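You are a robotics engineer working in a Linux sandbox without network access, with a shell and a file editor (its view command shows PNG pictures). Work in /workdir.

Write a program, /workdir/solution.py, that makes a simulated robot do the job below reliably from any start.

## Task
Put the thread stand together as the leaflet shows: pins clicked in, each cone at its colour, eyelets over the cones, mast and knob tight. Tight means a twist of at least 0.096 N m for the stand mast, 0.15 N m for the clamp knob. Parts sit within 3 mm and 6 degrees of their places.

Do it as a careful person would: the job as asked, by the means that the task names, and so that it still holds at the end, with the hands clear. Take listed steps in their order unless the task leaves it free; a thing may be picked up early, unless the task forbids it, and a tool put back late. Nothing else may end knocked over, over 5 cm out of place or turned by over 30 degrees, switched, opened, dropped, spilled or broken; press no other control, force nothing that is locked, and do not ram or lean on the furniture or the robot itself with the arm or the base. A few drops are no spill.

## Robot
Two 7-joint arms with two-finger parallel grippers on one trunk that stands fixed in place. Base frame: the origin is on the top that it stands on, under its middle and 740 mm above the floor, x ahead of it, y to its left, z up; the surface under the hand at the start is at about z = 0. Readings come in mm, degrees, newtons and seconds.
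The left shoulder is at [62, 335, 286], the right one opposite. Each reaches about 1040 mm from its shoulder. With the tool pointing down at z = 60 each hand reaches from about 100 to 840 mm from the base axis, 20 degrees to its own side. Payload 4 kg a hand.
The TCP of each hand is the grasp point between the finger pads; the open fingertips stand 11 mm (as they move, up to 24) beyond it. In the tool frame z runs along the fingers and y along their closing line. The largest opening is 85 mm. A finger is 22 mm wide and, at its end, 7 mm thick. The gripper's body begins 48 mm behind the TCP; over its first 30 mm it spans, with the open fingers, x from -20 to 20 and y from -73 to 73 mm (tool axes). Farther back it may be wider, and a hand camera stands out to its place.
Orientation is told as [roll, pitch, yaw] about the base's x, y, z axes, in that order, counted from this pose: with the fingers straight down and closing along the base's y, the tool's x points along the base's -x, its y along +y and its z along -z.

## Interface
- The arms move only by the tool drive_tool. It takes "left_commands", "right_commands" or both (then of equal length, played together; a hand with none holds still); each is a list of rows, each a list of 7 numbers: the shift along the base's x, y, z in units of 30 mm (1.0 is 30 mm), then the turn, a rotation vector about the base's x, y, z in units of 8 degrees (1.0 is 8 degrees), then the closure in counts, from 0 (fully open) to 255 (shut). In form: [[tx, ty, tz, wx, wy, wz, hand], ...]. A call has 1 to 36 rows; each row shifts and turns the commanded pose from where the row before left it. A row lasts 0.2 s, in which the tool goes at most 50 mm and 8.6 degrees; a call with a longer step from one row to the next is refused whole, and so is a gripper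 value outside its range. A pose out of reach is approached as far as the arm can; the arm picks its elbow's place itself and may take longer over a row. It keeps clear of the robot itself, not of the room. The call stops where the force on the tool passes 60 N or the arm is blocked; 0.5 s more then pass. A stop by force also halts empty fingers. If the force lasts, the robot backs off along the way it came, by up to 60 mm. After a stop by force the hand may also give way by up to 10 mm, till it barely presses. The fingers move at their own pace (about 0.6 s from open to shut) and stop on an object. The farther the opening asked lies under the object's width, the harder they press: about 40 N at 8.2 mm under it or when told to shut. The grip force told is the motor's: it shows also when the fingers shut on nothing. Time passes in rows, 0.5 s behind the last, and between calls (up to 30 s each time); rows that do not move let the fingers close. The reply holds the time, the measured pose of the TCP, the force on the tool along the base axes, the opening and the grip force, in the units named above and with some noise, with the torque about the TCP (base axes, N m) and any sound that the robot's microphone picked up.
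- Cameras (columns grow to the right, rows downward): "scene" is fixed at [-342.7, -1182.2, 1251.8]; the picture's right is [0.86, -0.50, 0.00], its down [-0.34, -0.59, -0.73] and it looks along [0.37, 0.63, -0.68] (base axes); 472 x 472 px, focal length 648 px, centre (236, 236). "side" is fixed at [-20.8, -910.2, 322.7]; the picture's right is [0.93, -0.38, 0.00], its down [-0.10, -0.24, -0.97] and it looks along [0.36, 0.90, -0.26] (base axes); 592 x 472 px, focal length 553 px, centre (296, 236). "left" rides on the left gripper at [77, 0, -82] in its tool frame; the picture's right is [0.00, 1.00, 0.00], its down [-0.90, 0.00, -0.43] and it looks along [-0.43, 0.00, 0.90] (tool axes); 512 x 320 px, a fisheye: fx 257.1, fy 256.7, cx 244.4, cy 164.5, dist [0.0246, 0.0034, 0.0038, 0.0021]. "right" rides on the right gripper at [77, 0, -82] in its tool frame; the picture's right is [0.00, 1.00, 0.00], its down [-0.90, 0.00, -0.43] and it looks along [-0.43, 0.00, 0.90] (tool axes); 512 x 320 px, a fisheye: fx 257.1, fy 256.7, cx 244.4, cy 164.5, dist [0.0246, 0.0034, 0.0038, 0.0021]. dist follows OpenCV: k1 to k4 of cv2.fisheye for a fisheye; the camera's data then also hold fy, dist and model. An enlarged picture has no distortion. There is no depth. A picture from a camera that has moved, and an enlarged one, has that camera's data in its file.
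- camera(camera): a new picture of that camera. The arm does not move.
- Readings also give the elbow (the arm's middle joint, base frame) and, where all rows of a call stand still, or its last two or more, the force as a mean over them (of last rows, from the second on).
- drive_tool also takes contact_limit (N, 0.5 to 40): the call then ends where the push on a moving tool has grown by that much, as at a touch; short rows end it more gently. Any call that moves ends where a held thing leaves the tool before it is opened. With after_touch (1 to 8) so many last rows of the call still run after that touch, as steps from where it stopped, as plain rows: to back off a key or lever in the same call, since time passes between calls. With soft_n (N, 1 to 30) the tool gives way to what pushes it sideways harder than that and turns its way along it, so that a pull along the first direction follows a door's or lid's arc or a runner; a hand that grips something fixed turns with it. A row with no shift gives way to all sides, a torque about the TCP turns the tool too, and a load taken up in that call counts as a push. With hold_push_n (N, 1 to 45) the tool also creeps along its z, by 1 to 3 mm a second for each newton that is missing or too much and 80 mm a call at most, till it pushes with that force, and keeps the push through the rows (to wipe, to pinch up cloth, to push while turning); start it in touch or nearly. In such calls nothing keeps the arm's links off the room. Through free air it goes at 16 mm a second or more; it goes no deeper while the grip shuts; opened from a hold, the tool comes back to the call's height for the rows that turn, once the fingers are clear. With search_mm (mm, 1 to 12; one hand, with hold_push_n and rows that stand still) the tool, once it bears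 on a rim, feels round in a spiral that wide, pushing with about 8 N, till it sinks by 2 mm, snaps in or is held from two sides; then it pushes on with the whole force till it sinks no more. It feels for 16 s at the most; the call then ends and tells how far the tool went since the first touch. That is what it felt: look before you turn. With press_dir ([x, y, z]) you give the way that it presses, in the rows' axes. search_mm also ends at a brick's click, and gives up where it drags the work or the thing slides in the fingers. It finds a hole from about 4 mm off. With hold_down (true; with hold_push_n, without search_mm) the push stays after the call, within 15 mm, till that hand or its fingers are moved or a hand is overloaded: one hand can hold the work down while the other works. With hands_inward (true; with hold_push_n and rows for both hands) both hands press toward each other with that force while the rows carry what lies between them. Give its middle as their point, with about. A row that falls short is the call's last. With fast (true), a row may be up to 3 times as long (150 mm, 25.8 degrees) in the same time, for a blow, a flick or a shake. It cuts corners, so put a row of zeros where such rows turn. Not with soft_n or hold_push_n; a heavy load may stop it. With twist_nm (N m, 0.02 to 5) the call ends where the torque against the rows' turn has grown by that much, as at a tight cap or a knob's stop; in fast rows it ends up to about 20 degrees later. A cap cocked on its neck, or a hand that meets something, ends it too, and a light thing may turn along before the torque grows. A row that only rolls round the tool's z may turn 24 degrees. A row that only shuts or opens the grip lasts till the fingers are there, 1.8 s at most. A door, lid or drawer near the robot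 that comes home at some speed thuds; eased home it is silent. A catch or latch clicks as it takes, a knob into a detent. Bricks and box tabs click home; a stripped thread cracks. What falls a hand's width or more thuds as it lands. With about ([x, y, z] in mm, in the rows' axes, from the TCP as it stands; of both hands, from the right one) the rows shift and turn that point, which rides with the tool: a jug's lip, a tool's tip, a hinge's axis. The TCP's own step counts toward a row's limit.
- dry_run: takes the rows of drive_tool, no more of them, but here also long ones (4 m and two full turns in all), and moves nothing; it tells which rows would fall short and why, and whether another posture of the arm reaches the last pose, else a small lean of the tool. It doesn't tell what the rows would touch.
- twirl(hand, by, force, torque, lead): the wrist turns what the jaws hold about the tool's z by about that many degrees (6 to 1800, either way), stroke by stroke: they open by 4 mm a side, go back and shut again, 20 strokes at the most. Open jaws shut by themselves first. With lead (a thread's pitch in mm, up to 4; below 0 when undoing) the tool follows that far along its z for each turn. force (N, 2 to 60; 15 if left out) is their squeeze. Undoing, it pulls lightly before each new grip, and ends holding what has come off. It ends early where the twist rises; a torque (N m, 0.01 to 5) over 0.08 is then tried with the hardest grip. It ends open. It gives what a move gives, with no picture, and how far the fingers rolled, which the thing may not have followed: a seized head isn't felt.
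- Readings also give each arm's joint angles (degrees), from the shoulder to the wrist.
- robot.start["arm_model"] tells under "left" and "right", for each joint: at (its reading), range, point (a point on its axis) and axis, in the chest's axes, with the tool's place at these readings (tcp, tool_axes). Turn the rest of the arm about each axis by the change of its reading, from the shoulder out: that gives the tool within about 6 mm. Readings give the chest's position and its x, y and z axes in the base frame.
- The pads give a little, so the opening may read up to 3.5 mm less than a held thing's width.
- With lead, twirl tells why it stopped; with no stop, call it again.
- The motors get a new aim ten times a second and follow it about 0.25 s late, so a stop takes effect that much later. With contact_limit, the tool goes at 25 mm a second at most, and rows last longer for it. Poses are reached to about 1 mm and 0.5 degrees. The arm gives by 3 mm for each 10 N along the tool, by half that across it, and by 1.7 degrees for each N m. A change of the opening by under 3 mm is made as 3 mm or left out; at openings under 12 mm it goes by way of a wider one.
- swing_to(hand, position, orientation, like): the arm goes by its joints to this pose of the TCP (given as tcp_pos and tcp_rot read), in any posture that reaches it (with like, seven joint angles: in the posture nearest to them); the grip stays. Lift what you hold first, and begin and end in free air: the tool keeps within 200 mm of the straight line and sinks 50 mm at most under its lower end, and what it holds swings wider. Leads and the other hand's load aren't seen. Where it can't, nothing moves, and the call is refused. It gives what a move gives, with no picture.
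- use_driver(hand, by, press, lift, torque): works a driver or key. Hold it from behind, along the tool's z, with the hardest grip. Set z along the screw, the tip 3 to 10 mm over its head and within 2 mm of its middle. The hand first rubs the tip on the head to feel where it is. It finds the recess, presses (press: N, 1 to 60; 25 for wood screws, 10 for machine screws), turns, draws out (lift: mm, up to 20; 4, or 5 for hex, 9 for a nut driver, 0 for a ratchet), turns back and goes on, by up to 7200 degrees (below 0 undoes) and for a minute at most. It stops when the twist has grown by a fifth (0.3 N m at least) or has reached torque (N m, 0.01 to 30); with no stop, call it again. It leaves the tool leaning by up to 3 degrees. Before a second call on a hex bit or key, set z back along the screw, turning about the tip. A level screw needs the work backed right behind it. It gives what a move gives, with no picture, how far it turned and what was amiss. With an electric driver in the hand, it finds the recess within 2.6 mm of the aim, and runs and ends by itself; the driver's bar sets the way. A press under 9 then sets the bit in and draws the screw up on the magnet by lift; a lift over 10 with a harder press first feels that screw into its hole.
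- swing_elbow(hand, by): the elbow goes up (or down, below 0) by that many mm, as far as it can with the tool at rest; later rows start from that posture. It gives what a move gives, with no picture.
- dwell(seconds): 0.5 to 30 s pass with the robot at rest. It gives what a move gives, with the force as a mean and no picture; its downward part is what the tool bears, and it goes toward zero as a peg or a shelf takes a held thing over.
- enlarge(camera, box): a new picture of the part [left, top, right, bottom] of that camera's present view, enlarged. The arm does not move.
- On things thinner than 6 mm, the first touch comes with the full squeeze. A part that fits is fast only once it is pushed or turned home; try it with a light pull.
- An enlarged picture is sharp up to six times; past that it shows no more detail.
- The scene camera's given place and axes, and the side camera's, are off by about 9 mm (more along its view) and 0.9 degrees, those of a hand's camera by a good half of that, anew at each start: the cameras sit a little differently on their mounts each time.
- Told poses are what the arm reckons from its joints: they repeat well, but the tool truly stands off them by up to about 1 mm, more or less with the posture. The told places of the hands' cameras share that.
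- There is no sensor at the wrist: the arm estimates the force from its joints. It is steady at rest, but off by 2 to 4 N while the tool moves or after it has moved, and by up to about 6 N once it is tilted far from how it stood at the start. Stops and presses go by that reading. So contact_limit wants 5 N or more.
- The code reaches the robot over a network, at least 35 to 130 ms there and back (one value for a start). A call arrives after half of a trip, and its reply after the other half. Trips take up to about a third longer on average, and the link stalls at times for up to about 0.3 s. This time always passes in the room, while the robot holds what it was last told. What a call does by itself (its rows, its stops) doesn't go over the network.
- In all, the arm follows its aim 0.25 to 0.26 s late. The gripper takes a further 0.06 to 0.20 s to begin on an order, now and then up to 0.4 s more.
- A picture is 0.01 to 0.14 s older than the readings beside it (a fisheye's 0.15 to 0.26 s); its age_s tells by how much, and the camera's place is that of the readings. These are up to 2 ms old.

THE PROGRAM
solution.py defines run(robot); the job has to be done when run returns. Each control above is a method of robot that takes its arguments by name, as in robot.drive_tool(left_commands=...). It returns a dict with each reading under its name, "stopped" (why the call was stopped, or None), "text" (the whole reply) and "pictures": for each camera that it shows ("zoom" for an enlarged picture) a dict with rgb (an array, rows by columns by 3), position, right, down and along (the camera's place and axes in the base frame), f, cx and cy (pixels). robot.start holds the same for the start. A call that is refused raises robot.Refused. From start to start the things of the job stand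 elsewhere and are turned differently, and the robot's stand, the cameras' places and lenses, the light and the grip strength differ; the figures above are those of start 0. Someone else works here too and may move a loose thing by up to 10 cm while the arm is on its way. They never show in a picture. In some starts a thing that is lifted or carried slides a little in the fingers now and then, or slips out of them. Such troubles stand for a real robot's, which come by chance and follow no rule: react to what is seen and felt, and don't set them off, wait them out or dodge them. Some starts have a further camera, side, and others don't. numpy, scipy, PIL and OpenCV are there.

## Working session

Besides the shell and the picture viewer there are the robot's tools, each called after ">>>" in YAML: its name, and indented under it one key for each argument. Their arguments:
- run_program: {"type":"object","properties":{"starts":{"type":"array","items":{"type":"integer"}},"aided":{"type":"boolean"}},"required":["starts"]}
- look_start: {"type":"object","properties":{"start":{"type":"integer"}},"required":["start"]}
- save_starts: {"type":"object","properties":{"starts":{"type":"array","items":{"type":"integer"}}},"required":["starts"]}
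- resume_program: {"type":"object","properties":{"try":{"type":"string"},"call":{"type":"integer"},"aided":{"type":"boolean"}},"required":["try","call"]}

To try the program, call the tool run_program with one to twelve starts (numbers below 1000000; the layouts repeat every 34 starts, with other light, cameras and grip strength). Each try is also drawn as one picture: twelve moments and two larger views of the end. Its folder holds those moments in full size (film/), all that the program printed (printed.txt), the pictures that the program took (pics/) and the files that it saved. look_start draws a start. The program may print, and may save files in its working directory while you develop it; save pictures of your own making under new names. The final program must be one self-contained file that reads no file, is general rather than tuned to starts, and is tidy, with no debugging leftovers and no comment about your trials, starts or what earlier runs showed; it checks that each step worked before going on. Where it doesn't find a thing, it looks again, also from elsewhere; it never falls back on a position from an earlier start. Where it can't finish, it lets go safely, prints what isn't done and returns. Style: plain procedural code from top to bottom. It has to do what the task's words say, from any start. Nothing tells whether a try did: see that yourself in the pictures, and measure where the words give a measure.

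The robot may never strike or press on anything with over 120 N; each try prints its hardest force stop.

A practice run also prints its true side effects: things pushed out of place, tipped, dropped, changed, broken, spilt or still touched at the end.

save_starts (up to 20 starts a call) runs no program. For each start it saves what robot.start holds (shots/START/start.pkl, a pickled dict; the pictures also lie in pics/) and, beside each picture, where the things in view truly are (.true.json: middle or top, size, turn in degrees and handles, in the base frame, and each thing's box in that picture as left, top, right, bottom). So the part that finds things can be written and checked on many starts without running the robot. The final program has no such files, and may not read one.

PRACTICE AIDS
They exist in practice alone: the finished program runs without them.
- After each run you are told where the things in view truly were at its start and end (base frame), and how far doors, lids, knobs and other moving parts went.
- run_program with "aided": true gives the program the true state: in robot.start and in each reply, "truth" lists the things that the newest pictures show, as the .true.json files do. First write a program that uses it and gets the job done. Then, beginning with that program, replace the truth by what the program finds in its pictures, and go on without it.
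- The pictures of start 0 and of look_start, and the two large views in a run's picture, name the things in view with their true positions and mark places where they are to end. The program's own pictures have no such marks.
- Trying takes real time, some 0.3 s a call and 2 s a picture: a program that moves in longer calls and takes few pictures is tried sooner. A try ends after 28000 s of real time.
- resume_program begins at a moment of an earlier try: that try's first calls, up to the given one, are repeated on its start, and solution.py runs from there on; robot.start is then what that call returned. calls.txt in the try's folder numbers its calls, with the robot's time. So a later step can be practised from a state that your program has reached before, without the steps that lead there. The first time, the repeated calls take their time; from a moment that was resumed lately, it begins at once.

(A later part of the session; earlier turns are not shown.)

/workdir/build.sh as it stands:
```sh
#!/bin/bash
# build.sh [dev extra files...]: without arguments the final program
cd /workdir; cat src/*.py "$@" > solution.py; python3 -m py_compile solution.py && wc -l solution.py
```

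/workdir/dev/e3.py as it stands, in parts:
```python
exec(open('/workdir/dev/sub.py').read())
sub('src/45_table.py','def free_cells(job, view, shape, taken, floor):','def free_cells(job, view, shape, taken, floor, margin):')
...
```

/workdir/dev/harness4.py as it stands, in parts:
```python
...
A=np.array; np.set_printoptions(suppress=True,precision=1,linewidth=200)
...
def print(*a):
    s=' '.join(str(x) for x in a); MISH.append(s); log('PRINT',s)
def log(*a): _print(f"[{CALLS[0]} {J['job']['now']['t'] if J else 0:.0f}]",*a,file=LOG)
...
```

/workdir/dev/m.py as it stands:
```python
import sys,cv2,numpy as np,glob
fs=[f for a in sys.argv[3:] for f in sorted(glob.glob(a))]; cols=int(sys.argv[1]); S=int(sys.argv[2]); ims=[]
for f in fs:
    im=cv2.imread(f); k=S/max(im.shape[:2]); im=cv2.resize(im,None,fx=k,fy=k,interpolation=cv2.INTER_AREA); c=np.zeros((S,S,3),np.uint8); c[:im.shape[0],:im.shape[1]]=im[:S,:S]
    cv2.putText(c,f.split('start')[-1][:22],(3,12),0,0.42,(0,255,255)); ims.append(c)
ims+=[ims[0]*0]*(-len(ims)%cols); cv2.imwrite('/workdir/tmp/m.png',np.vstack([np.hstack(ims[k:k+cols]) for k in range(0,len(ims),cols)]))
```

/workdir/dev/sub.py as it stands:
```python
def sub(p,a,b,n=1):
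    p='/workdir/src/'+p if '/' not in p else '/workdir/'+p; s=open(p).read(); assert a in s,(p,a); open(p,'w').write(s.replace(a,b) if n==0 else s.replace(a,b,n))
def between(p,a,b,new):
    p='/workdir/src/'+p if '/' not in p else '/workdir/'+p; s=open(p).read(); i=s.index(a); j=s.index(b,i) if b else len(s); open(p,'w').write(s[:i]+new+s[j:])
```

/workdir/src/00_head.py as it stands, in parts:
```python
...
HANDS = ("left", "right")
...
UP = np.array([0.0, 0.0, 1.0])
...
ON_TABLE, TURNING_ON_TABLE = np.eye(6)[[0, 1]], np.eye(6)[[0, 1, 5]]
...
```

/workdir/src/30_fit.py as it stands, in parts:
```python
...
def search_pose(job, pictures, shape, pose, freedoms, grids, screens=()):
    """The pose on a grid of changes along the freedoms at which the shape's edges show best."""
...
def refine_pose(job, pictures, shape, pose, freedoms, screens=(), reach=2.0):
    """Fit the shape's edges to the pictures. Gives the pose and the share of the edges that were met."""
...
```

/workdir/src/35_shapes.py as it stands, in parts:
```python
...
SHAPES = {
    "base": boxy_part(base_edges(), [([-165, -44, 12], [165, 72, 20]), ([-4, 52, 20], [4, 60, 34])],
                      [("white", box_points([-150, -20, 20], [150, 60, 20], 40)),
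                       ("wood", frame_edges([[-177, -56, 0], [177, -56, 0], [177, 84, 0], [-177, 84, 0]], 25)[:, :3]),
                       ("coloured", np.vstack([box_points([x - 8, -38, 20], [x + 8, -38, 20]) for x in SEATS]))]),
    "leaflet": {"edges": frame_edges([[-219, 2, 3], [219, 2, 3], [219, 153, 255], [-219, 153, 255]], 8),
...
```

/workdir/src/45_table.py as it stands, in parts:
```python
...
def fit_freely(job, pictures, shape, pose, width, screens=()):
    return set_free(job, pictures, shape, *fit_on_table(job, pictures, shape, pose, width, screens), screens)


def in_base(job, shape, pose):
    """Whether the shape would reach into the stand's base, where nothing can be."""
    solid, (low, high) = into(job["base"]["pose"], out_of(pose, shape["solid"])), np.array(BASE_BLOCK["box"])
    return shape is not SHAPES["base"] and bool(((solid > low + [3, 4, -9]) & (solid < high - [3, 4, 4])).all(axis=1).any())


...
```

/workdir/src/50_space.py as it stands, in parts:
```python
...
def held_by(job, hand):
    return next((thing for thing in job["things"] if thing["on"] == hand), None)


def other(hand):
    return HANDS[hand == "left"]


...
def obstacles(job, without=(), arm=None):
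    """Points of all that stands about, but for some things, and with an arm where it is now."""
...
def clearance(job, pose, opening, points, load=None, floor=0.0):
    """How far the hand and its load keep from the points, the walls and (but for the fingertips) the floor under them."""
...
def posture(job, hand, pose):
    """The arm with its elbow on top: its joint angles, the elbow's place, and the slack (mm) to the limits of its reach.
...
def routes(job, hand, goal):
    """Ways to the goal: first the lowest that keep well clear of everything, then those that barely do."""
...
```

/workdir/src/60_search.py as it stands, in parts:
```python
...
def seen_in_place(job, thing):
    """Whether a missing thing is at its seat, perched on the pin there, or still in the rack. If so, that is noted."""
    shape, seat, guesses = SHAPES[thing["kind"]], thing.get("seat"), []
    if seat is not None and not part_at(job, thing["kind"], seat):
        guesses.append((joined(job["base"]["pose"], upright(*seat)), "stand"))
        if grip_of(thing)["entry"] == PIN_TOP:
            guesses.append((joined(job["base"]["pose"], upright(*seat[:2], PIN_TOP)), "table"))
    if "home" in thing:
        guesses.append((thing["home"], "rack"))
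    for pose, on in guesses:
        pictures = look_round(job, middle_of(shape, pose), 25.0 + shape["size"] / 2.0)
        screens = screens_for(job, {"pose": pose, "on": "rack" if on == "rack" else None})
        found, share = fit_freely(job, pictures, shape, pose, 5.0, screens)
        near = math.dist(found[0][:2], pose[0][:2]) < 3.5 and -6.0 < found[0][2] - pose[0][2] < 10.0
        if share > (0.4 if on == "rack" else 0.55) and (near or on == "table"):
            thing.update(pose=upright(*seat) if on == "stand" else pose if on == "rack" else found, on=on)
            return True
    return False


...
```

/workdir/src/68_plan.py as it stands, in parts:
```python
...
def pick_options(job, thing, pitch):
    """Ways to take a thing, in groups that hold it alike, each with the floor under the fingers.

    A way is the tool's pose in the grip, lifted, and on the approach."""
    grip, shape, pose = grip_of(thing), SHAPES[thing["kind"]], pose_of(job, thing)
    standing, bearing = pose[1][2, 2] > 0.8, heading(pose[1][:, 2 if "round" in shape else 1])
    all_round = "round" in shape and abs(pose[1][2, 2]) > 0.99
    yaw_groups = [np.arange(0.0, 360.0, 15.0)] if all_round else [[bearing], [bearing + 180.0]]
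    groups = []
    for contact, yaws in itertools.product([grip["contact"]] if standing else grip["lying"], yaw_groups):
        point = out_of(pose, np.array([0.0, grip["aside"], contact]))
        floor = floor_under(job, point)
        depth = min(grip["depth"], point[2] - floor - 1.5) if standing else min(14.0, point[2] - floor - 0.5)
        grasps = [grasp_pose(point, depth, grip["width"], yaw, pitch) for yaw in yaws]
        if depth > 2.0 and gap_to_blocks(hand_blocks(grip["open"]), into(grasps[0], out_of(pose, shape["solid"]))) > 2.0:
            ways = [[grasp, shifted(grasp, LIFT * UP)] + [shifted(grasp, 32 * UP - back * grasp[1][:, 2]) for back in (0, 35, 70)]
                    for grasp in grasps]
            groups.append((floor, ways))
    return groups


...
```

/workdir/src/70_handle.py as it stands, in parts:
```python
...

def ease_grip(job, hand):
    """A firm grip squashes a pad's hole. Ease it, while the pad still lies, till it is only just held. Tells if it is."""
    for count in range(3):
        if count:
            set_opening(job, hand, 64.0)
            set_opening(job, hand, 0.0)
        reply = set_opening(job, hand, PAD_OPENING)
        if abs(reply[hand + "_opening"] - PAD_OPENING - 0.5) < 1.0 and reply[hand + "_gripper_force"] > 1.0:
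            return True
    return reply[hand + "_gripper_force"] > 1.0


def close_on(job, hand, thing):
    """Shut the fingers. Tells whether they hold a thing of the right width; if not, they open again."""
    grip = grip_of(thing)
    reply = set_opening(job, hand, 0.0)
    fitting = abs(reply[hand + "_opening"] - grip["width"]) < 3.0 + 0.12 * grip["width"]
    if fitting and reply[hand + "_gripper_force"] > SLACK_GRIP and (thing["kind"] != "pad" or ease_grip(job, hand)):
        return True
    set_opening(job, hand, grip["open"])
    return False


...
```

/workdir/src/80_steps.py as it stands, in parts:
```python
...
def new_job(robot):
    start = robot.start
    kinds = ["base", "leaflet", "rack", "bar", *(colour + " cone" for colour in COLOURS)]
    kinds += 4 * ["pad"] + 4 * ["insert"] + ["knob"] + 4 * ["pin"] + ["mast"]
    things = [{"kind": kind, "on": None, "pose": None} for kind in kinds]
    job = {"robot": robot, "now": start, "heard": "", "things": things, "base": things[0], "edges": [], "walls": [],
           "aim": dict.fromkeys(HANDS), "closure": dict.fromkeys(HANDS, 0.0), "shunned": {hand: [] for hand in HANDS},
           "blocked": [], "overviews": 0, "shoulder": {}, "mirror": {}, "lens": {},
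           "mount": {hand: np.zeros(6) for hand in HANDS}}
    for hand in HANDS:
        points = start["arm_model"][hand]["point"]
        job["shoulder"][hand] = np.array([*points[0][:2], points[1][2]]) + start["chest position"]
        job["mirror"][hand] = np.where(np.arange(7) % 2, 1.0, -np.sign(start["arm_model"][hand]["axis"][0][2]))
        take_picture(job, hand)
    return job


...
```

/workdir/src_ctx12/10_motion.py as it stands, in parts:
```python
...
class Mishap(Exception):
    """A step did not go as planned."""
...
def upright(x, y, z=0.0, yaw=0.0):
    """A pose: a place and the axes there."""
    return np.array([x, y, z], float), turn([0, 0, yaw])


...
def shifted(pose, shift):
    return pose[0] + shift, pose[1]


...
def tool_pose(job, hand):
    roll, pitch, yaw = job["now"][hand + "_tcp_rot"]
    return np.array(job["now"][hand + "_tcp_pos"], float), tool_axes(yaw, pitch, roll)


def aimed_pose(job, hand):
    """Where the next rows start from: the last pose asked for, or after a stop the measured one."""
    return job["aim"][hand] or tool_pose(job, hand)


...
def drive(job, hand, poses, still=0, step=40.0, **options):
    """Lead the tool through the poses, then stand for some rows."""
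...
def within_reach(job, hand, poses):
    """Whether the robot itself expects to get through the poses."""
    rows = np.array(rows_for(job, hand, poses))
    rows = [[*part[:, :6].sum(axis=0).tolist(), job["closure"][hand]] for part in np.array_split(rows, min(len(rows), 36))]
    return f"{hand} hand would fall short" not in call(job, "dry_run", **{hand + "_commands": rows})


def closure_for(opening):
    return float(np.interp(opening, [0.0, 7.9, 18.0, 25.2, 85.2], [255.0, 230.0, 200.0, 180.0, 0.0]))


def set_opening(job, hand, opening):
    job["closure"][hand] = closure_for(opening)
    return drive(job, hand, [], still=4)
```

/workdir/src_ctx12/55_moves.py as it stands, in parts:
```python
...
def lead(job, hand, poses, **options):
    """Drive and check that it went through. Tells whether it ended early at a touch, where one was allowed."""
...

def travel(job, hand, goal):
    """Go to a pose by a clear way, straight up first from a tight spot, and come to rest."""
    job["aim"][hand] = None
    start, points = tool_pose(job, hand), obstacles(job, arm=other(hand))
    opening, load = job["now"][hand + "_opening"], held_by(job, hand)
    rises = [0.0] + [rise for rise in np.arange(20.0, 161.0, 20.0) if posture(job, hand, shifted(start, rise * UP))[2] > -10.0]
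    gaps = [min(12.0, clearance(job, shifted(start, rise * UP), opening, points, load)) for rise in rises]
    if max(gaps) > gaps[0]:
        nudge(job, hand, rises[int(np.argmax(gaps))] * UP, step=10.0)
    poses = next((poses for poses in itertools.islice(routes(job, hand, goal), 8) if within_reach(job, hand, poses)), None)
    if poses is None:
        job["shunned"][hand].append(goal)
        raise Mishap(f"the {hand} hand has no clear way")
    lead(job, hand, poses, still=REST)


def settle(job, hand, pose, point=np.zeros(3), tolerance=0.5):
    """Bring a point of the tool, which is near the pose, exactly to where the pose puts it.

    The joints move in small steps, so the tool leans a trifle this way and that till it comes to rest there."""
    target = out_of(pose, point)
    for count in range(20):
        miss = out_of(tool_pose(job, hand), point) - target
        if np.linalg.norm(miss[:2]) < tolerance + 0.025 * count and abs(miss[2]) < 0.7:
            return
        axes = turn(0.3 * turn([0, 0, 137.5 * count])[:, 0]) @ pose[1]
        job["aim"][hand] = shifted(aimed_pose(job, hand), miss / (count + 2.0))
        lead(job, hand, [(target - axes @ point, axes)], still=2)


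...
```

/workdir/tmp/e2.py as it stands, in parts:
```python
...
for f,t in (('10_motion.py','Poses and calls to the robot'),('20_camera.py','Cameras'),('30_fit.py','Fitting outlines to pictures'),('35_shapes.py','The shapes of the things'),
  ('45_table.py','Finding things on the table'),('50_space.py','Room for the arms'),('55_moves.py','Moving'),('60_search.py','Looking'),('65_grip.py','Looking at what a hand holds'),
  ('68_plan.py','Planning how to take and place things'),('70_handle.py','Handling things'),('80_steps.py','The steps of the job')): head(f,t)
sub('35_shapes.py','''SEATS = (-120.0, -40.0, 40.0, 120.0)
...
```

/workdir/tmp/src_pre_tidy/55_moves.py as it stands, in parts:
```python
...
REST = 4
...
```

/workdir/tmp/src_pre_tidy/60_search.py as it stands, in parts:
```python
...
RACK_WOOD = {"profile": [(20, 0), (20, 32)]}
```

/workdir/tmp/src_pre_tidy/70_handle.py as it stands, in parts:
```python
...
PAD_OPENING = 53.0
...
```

```bash
cd /workdir && cat > dev/x14.py <<'EOF'


def dev_run(robot):
    job={'robot':robot,'now':robot.start,'heard':'','things':[],'aim':dict.fromkeys(HANDS),'closure':{'left':0.,'right':closure_for(74)}}; h='right'; out=[]
    def go(o,n=1):
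        for _ in range(n):
            r=set_opening(job,h,o); out.append(f"{o}>{r[h+'_opening']}/{r[h+'_gripper_force']}z{r[h+'_force'][2]:.0f}")
    def pic(tag): cv2.imwrite(tag+'.png',robot.camera(camera=h)['pictures'][h]['rgb'][...,::-1])
    def flush(tag): log(tag,job['now'][h+'_tcp_pos'],' '.join(out)); out.clear()
    J['job']=job; pic('a0')
    go(0); pic('a1'); go(53,3); pic('a2'); go(49.5); go(53); go(46); go(53); pic('a3'); flush('A')
    go(74,2); pic('a4'); go(58); go(54.5); go(51); go(47); go(53);  flush('B')
    go(74); go(45); go(53); flush('C'); go(74); go(0); go(47); go(50); go(53); flush('D')
    for dz in (1.5,-2.5):
        go(74); drive(job,h,[shifted(aimed_pose(job,h),dz*UP)],still=2); go(0); go(53); go(64); go(0); go(53); flush(f'dz{dz}')
    go(74); drive(job,h,[shifted(aimed_pose(job,h),1.*UP)],still=2)
    for dx in (2.,-4.):
        go(74); drive(job,h,[shifted(aimed_pose(job,h),A([dx,0,0]))],still=2); go(0); go(53); go(64); go(0); go(53); flush(f'dx{dx}')
    go(74)
EOF
./build.sh dev/harness4.py dev/x14.py; sed -n '500,504p' runs/042_start139/calls.txt
```

```text
2230 solution.py
500 937.8 s enlarge
501 940.0 s drive_tool
502 942.2 s drive_tool
503 944.7 s drive_tool
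504 946.0 s drive_tool
```

>>> resume_program:
  try: "042_start139"
  call: 502

```text
start 139: the program ran to its end; ended at 1035 s after 59 calls; force stops 0; side effects: none; picture: runs/043_start139/film.png
truly, at the start (base frame, mm): stand base middle [333.0, -21.0, 17.0], turned -91.0 degrees; felt pad middle [270.0, -363.0, 5.0], turned 56.0 degrees; cone insert middle [166.0, 115.0, 22.0], turned -168.0 degrees; thread cone middle [460.0, 515.0, 54.0], turned -154.0 degrees; felt pad middle [406.0, -267.0, 5.0], turned 120.0 degrees; cone insert middle [190.0, 347.0, 22.0], turned -64.0 degrees; thread cone middle [457.0, 182.0, 54.0], turned -89.0 degrees; felt pad middle [675.0, -408.0, 5.0], turned 36.0 degrees; cone insert middle [201.0, 248.0, 22.0], turned -8.0 degrees; thread cone middle [275.0, 447.0, 54.0], turned 72.0 degrees; felt pad middle [136.0, -58.0, 5.0], turned 132.0 degrees; cone insert middle [405.0, 415.0, 22.0], turned 35.0 degrees; thread cone middle [421.0, 285.0, 54.0], turned -147.0 degrees; guide bar middle [461.0, 6.0, 5.0], turned -87.0 degrees; spool pin middle [495.0, -210.0, 56.0], turned 0.0 degrees; spool pin middle [495.0, -255.0, 56.0], turned 0.0 degrees
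truly, at the end (base frame, mm): stand base middle [333.0, -21.0, 17.0], turned -91.0 degrees; felt pad middle [270.0, -363.0, 5.0], turned 56.0 degrees; cone insert middle [166.0, 115.0, 22.0], turned -168.0 degrees; thread cone middle [460.0, 515.0, 54.0], turned -154.0 degrees; felt pad middle [320.0, 19.0, 25.0], turned 145.0 degrees; cone insert middle [190.0, 347.0, 22.0], turned -64.0 degrees; thread cone middle [457.0, 182.0, 54.0], turned -89.0 degrees; felt pad middle [688.0, -424.0, 5.0], turned 31.0 degrees; cone insert middle [201.0, 248.0, 22.0], turned -8.0 degrees; thread cone middle [275.0, 447.0, 54.0], turned 72.0 degrees; felt pad middle [136.0, -58.0, 5.0], turned 132.0 degrees; cone insert middle [405.0, 415.0, 22.0], turned 35.0 degrees; thread cone middle [421.0, 285.0, 54.0], turned -147.0 degrees; guide bar middle [571.0, 365.0, 5.0], turned -90.0 degrees; spool pin middle [320.0, 19.0, 55.0], turned 65.0 degrees; spool pin middle [318.0, -61.0, 55.0], turned -68.0 degrees
 real 92
```

```bash
cd /workdir; grep -v "^\[[0-9 ]*\]    " runs/043_start139/log.txt | cut -c1-260; python3 dev/m.py 3 460 runs/043_start139/a{0,1,2,3,4}.png
```

```text
[8 956] A [675.2, -408.2, 25.7] 0>43.2/22.4z6 53>62.4/0.1z-0 53>53.6/2.2z1 53>53.6/2.5z1 49.5>51.6/4.7z1 53>51.6/19.8z2 46>50.0/10.7z2 53>62.4/0.2z2
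[15 967] B [675.3, -408.0, 25.7] 74>74.4/0.1z2 74>74.4/0.0z2 58>58.4/0.0z2 54.5>55.2/1.5z2 51>52.8/4.5z2 47>49.2/6.6z4 53>53.6/2.0z0
[18 972] C [674.9, -408.4, 25.6] 74>73.6/0.1z0 45>47.2/9.2z4 53>54.0/2.0z1
[23 980] D [675.0, -408.4, 25.8] 74>73.6/0.0z1 0>42.8/21.6z4 47>49.2/6.8z0 50>49.2/6.4z0 53>53.6/1.9z0
[30 992] dz1.5 [676.1, -409.6, 31.3] 74>73.6/0.1z0 0>0.0/16.0z7 53>52.8/0.1z1 64>63.6/0.1z1 0>0.0/16.3z3 53>52.8/0.0z1
[37 1005] dz-2.5 [677.6, -408.5, 32.3] 74>74.0/0.1z1 0>0.0/15.7z8 53>53.2/0.2z1 64>64.3/0.0z1 0>0.0/16.4z2 53>53.2/0.0z0
[46 1020] dx2.0 [679.2, -405.4, 31.7] 74>74.4/0.0z0 74>74.4/0.0z0 0>0.0/16.3z8 53>53.2/0.1z0 64>64.0/0.0z0 0>0.0/20.8z0 53>52.8/0.0z0
[53 1033] dx-4.0 [675.1, -408.5, 31.7] 74>73.6/0.0z0 0>0.0/16.3z7 53>52.8/0.0z-0 64>63.6/0.1z-0 0>0.0/15.9z3 53>52.8/0.0z0
```

View /workdir/tmp/m.png

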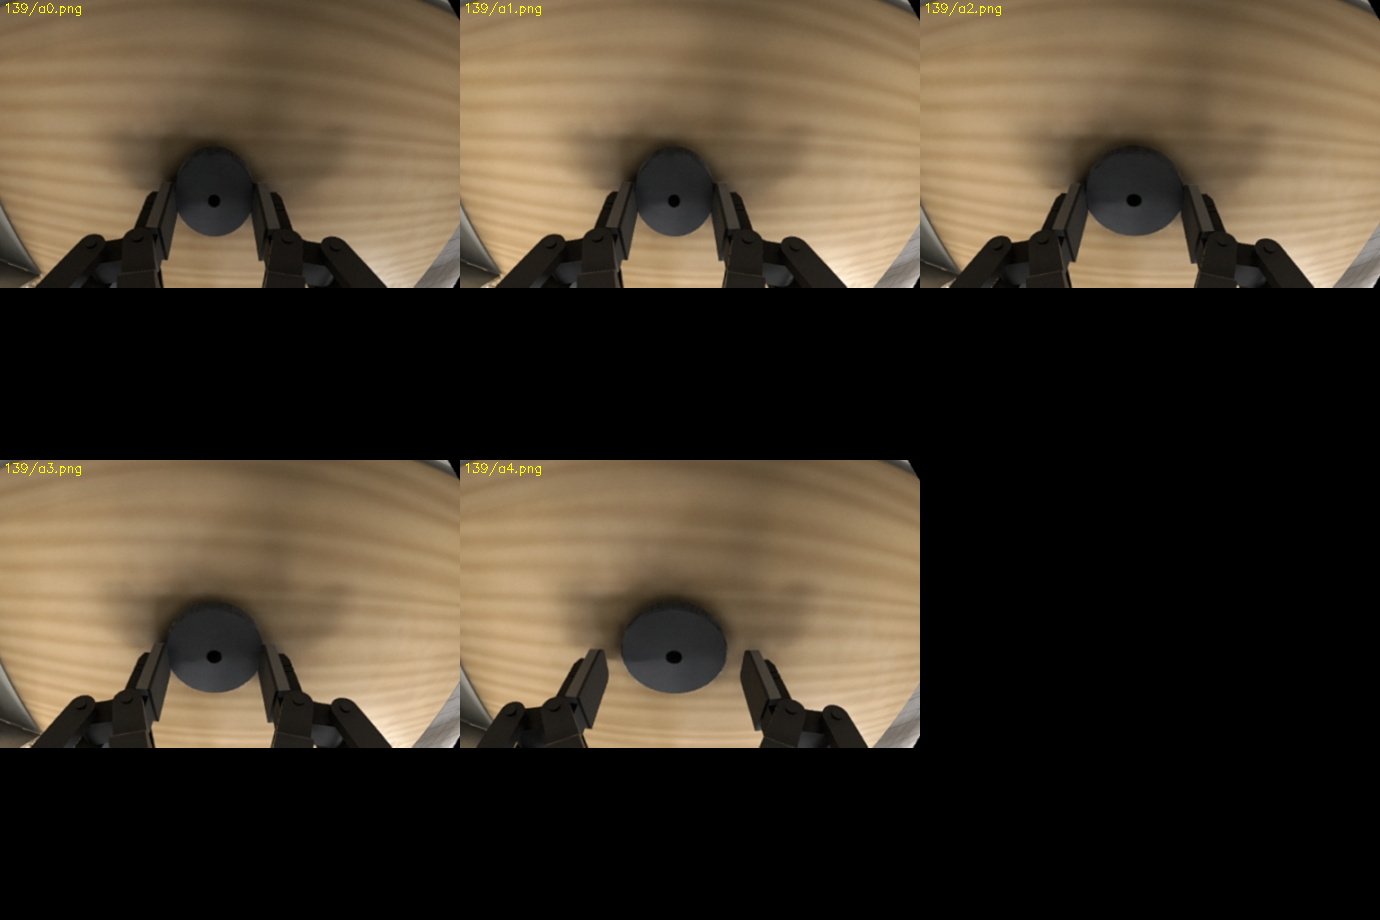

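```bash
cd /workdir; cat > tmp/e.py <<'EOF'
exec(open('/workdir/dev/sub.py').read())
between('70_handle.py','def ease_grip','def close_on','''def ease_grip(job, hand):
    """A firm grip squashes a pad's hole. Ease it, while the pad still lies, till it is only just held. Tells if it is."""
    for _ in range(3):
        reply = set_opening(job, hand, PAD_OPENING)
        if -0.7 < reply[hand + "_opening"] - PAD_OPENING < 2.0 and 1.0 < reply[hand + "_gripper_force"] < 6.0:
            return True
    return False


''')
sub('68_plan.py','min(14.0, point[2] - floor - 0.5)','min(22.0, point[2] - floor - 0.5 - 1.5 * (grip["width"] > 40.0))')
# retrace
between('55_moves.py','def travel(','def settle','''def back_off(job, hand, points):
    """Go a stretch back along the way that the hand came, as far as that is still clear."""
    here, opening, load = tool_pose(job, hand), job["now"][hand + "_opening"], held_by(job, hand)
    trail, least, poses = job["trail"][hand], min(15.0, clearance(job, here, opening, points, load)), []
    while trail and len(poses) < 6 and clearance(job, trail[-1], opening, points, load) >= least:
        poses.append(trail.pop())
    if poses and math.dist(poses[0][0], here[0]) < 130.0:
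        lead(job, hand, poses, step=20.0)


def travel(job, hand, goal):
    """Go to a pose by a clear way, straight up first from a tight spot, and come to rest."""
    job["aim"][hand] = None
    start, points = tool_pose(job, hand), obstacles(job, arm=other(hand))
    opening, load = job["now"][hand + "_opening"], held_by(job, hand)
    risen = [shifted(start, rise * UP) for rise in np.arange(0.0, 161.0, 20.0)]
    roomiest = max([start] + [pose for pose in risen if posture(job, hand, pose)[2] > -10.0],
                   key=lambda pose: min(12.0, clearance(job, pose, opening, points, load)))
    if roomiest is not start and within_reach(job, hand, [roomiest]):
        lead(job, hand, [roomiest], step=10.0)
    poses = next((poses for poses in itertools.islice(routes(job, hand, goal), 8) if within_reach(job, hand, poses)), None)
    if poses is None:
        job["shunned"][hand].append(goal)
        back_off(job, hand, points)
        raise Mishap(f"the {hand} hand has no clear way")
    job["trail"][hand] = []
    lead(job, hand, poses, still=REST)
    job["trail"][hand] = [start] + poses


''')
sub('80_steps.py','"blocked": [], "overviews": 0,','"trail": {hand: [] for hand in HANDS}, "blocked": [], "overviews": 0,')
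sub('80_steps.py','''"overviews": 0, "shoulder": {}, "mirror": {}, "lens": {},
           "mount"''','''"overviews": 0,
           "shoulder": {}, "mirror": {}, "lens": {}, "mount"''')
# rack lean
sub('45_table.py','def in_base(','''def fit_in_rack(job, pictures, shape, pose, screens):
    """The same for a rod that has fallen back into the rack and may lean in its hole."""
    leans = np.eye(6)[[3, 4]]
    pose = search_pose(job, pictures, shape, pose, leans, [np.linspace(-6.0, 6.0, 25)] * 2, screens)
    return refine_pose(job, pictures, shape, pose, np.vstack([ON_TABLE, leans]), screens, 1.2)


def in_base(''')
between('60_search.py','        found, share = fit_freely(job, pictures, shape, pose, 5.0, screens)','    return False','''        found, share = (fit_in_rack(job, pictures, shape, pose, screens) if on == "rack"
                        else fit_freely(job, pictures, shape, pose, 5.0, screens))
        near = math.dist(found[0][:2], pose[0][:2]) < 3.5 and -6.0 < found[0][2] - pose[0][2] < 10.0
        if share > (0.45 if on == "rack" else 0.55) and (near or on == "table"):
            thing.update(pose=upright(*seat) if on == "stand" else found, on=on)
            return True
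''')
EOF
python3 tmp/e.py; cat > tmp/a.py <<'EOF'
exec(open('/workdir/dev/off.py').read())
ims=[]
for f in sorted(glob.glob('/workdir/runs/04[02]*/free*.pkl')+glob.glob('/workdir/runs/039*/free*.pkl')):
    if os.path.getsize(f)<1e5: continue
    D=pickle.load(open(f,'rb'))
    if not any(s[0].get('profile')==RACK_WOOD['profile'] for s in D['screens']): continue
    job=dict(mount=D['mount']); sh=SHAPES[D['kind']]; a=fit_freely(job,D['P'],sh,D['pose'],5.,D['screens']); b=fit_in_rack(job,D['P'],sh,D['pose'],D['screens'])
    print(f"{f[14:17]}_{f[23:26]}/{f.split('free')[1][:-4]} {D['kind']} {a[1]:.2f}>{b[1]:.2f}",(b[0][0]-D['pose'][0])[:2].round(1),np.degrees(b[0][1][:2,2]).round(1),end='; ')
EOF
time python3 tmp/a.py; grep -h "found .* rack" runs/039*/log.txt runs/04[02]*/log.txt | cut -c1-40 | tr '\n' ' '
```

```text
039_114/230 pin 0.17>0.19 [-1.5 -0.5] [3.6 1.1]; 039_114/599 pin 0.17>0.19 [-1.9 -0.6] [4.  1.1]; 039_116/162 pin 0.25>0.12 [-1.  -0.4] [4.4 1.2]; 039_116/263 pin 0.15>0.17 [-1.  -0.7] [4.  1.1]; 039_117/176 pin 0.15>0.11 [-0.2 -0. ] [3.6 1.4]; 039_118/142 pin 0.15>0.14 [ 0.8 -3. ] [-6.3  7.2]; 039_118/356 mast 0.15>0.20 [-2.5  0.4] [ 5.5 -0.1]; 039_118/409 mast 0.14>0.15 [ 0.2 -1.9] [ 6.1 -0. ]; 039_118/487 mast 0.15>0.21 [-2.1 -0.1] [ 6.  -0.7]; 039_118/711 mast 0.15>0.17 [-0.2 -1.4] [ 6.2 -0.2]; 039_119/1030 mast 0.14>0.12 [-1.1  0.1] [5.8 1.6]; 039_119/1096 mast 0.11>0.10 [-1.3  0.4] [5.8 1.4]; 039_119/1161 mast 0.12>0.09 [-0.6 -1.6] [5.8 0.4]; 039_119/1226 mast 0.11>0.11 [-0.5  0.3] [ 5.7 -5. ]; 039_119/1294 mast 0.11>0.10 [-0.5 -1.5] [5.7 0.4]; 039_119/1359 mast 0.13>0.08 [-0.9 -1.5] [5.7 0.2]; 039_119/1425 mast 0.13>0.09 [-0.7  0.7] [5.6 1.5]; 039_119/1494 mast 0.13>0.13 [-0.1  1. ] [ 5.4 -5.3]; 039_119/1559 mast 0.12>0.15 [-2.3 -0. ] [5.  0.4]; 039_119/1627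 mast 0.11>0.08 [-0.1 -1.9] [5.7 0.5]; 039_119/1692 mast 0.12>0.12 [-1.1 -1. ] [5.7 0. ]; 039_119/1758 mast 0.11>0.10 [-3.2  0.3] [5.7 0.4]; 039_119/188 pin 0.11>0.16 [-3.5 -1.6] [7.  3.7]; 039_120/180 pin 0.54>0.53 [ 1. -1.] [-1.3  0.9]; 039_120/563 mast 0.13>0.11 [-2.6 -0.1] [ 5.7 -1.1]; 039_120/615 mast 0.12>0.16 [-2.8  0.3] [ 5.6 -1.1]; 039_120/665 mast 0.12>0.17 [-3.  0.] [ 5.8 -1.2]; 039_121/149 pin 0.15>0.12 [-0.8 -1. ] [3.3 2.1]; 040_122/201 pin 0.14>0.17 [-1.3 -1.4] [4.2 2.2]; 040_123/162 pin 0.17>0.18 [-1.5 -0.7] [3.8 0.8]; 040_123/230 pin 0.15>0.13 [-2.1  0.2] [4.6 0.3]; 040_123/301 pin 0.15>0.18 [-2.  -0.4] [4.  0.7]; 040_123/367 pin 0.14>0.12 [-1.7  0.8] [ 4.3 -0. ]; 040_123/465 pin 0.15>0.17 [-2.1 -0.3] [4.5 0.2]; 040_124/151 pin 0.15>0.10 [-0.4 -0.1] [4.1 1.5]; 040_124/240 pin 0.15>0.17 [-2.  -0.3] [5.  1.2]; 040_125/201 pin 0.16>0.15 [-1.3 -1.9] [6.3 2.6]; 040_125/304 pin 0.71>0.78 [ 0.5 -1. ] [-0.3  0.3]; 040_127/150 pin 0.08>0.15 [ 2.9 -3.9] [-7.   7.8]; 040_127/214 pin 0.13>0.14 [-3.  -1.6] [7.  2.5]; 040_127/257 pin 0.12>0.13 [-2.5 -0.9] [6.7 2.2]; 040_127/459 pin 0.12>0.12 [-1.7 -0.6] [6.1 1.8]; 040_127/619 pin 0.12>0.13 [-1.4 -2.2] [6.  2.7]; 040_127/792 pin 0.11>0.14 [-2.1 -0.6] [6.3 2. ]; 040_127/972 pin 0.12>0.12 [-1.6 -1.1] [6.1 2.2]; 040_128/146 pin 0.20>0.18 [-2.8 -2.6] [6.3 5.1]; 040_128/260 pin 0.20>0.18 [ 0.2 -1.2] [2.7 2.6]; 040_129/150 pin 0.12>0.26 [ 0.9 -1. ] [-6.   5.6]; 040_129/294 pin 0.16>0.14 [-1.8 -0.6] [4.5 1.2]; 040_130/258 pin 0.20>0.20 [0.1 0. ] [3.3 0.9]; 042_131/156 pin 0.12>0.21 [ 2.2 -2.6] [-6.1  7.3]; 042_131/215 pin 0.12>0.22 [ 2.4 -2.1] [-6.3  7.2]; 042_132/147 pin 0.23>0.21 [ 0.  -0.1] [ 3.5 -0.9]; 042_133/160 pin 0.15>0.11 [-1.1  0.4] [4.6 1.2]; 042_133/282 pin 0.17>0.11 [-2.4 -0. ] [5.2 0.9]; 042_134/155 pin 0.10>0.22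 [-1.9 -0.9] [5.9 2.4]; 042_135/158 pin 0.17>0.12 [0.5 0.1] [3.1 2. ]; 042_135/230 pin 0.14>0.14 [-1.7  0.5] [3.9 1.6]; 042_135/413 pin 0.16>0.12 [-2.5 -0.9] [4.9 2. ]; 042_135/478 pin 0.25>0.17 [-1.3 -0.7] [4.  1.9]; 042_136/162 pin 0.16>0.18 [-1.3 -0.5] [3.2 0.8]; 042_136/272 pin 0.18>0.18 [-1.4 -0.1] [3.3 0.2]; 042_137/186 pin 0.69>0.69 [-1. -0.] [-0.1 -0. ]; 042_138/150 pin 0.06>0.21 [ 2.3 -3.5] [-7.2  7.1]; 042_138/243 pin 0.10>0.24 [ 2.5 -3.5] [-7.2  7.3]; 042_138/325 pin 0.50>0.58 [ 0.6 -1.9] [1.7 4.6]; 042_138/355 pin 0.54>0.67 [ 0.2 -1.8] [1.9 4.6]; 042_138/389 pin 0.45>0.53 [ 0.7 -1.6] [1.7 4.3]; 042_138/429 pin 0.45>0.60 [ 0.6 -1.8] [1.6 4.4]; 042_138/470 pin 0.50>0.63 [ 0.5 -1.7] [1.7 4.4]; 042_139/148 pin 0.15>0.18 [-2.2 -0.2] [4.6 1. ]; 042_139/284 pin 0.15>0.17 [-1.8 -0.2] [4.3 0.4]; 042_140/155 pin 0.09>0.12 [-2.4 -0.9] [7.6 2. ]; 042_140/255 pin 0.19>0.12 [-0.4 -0.2] [4.2 0.7]; [304 579]   found pin rack [ 495.4 -204. [186 327]   found pin rack [ 444.9 -204. [325 639]   found pin rack [ 495.5 -154. [355 717]   found pin rack [ 495.5 -154. [389 798]   found pin rack [ 495.5 -154. [429 891]   found pin rack [ 495.5 -154. [470 979]   found pin rack [ 495.5 -154. 
real	0m35.932s
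user	0m34.726s
sys	0m1.061s
```

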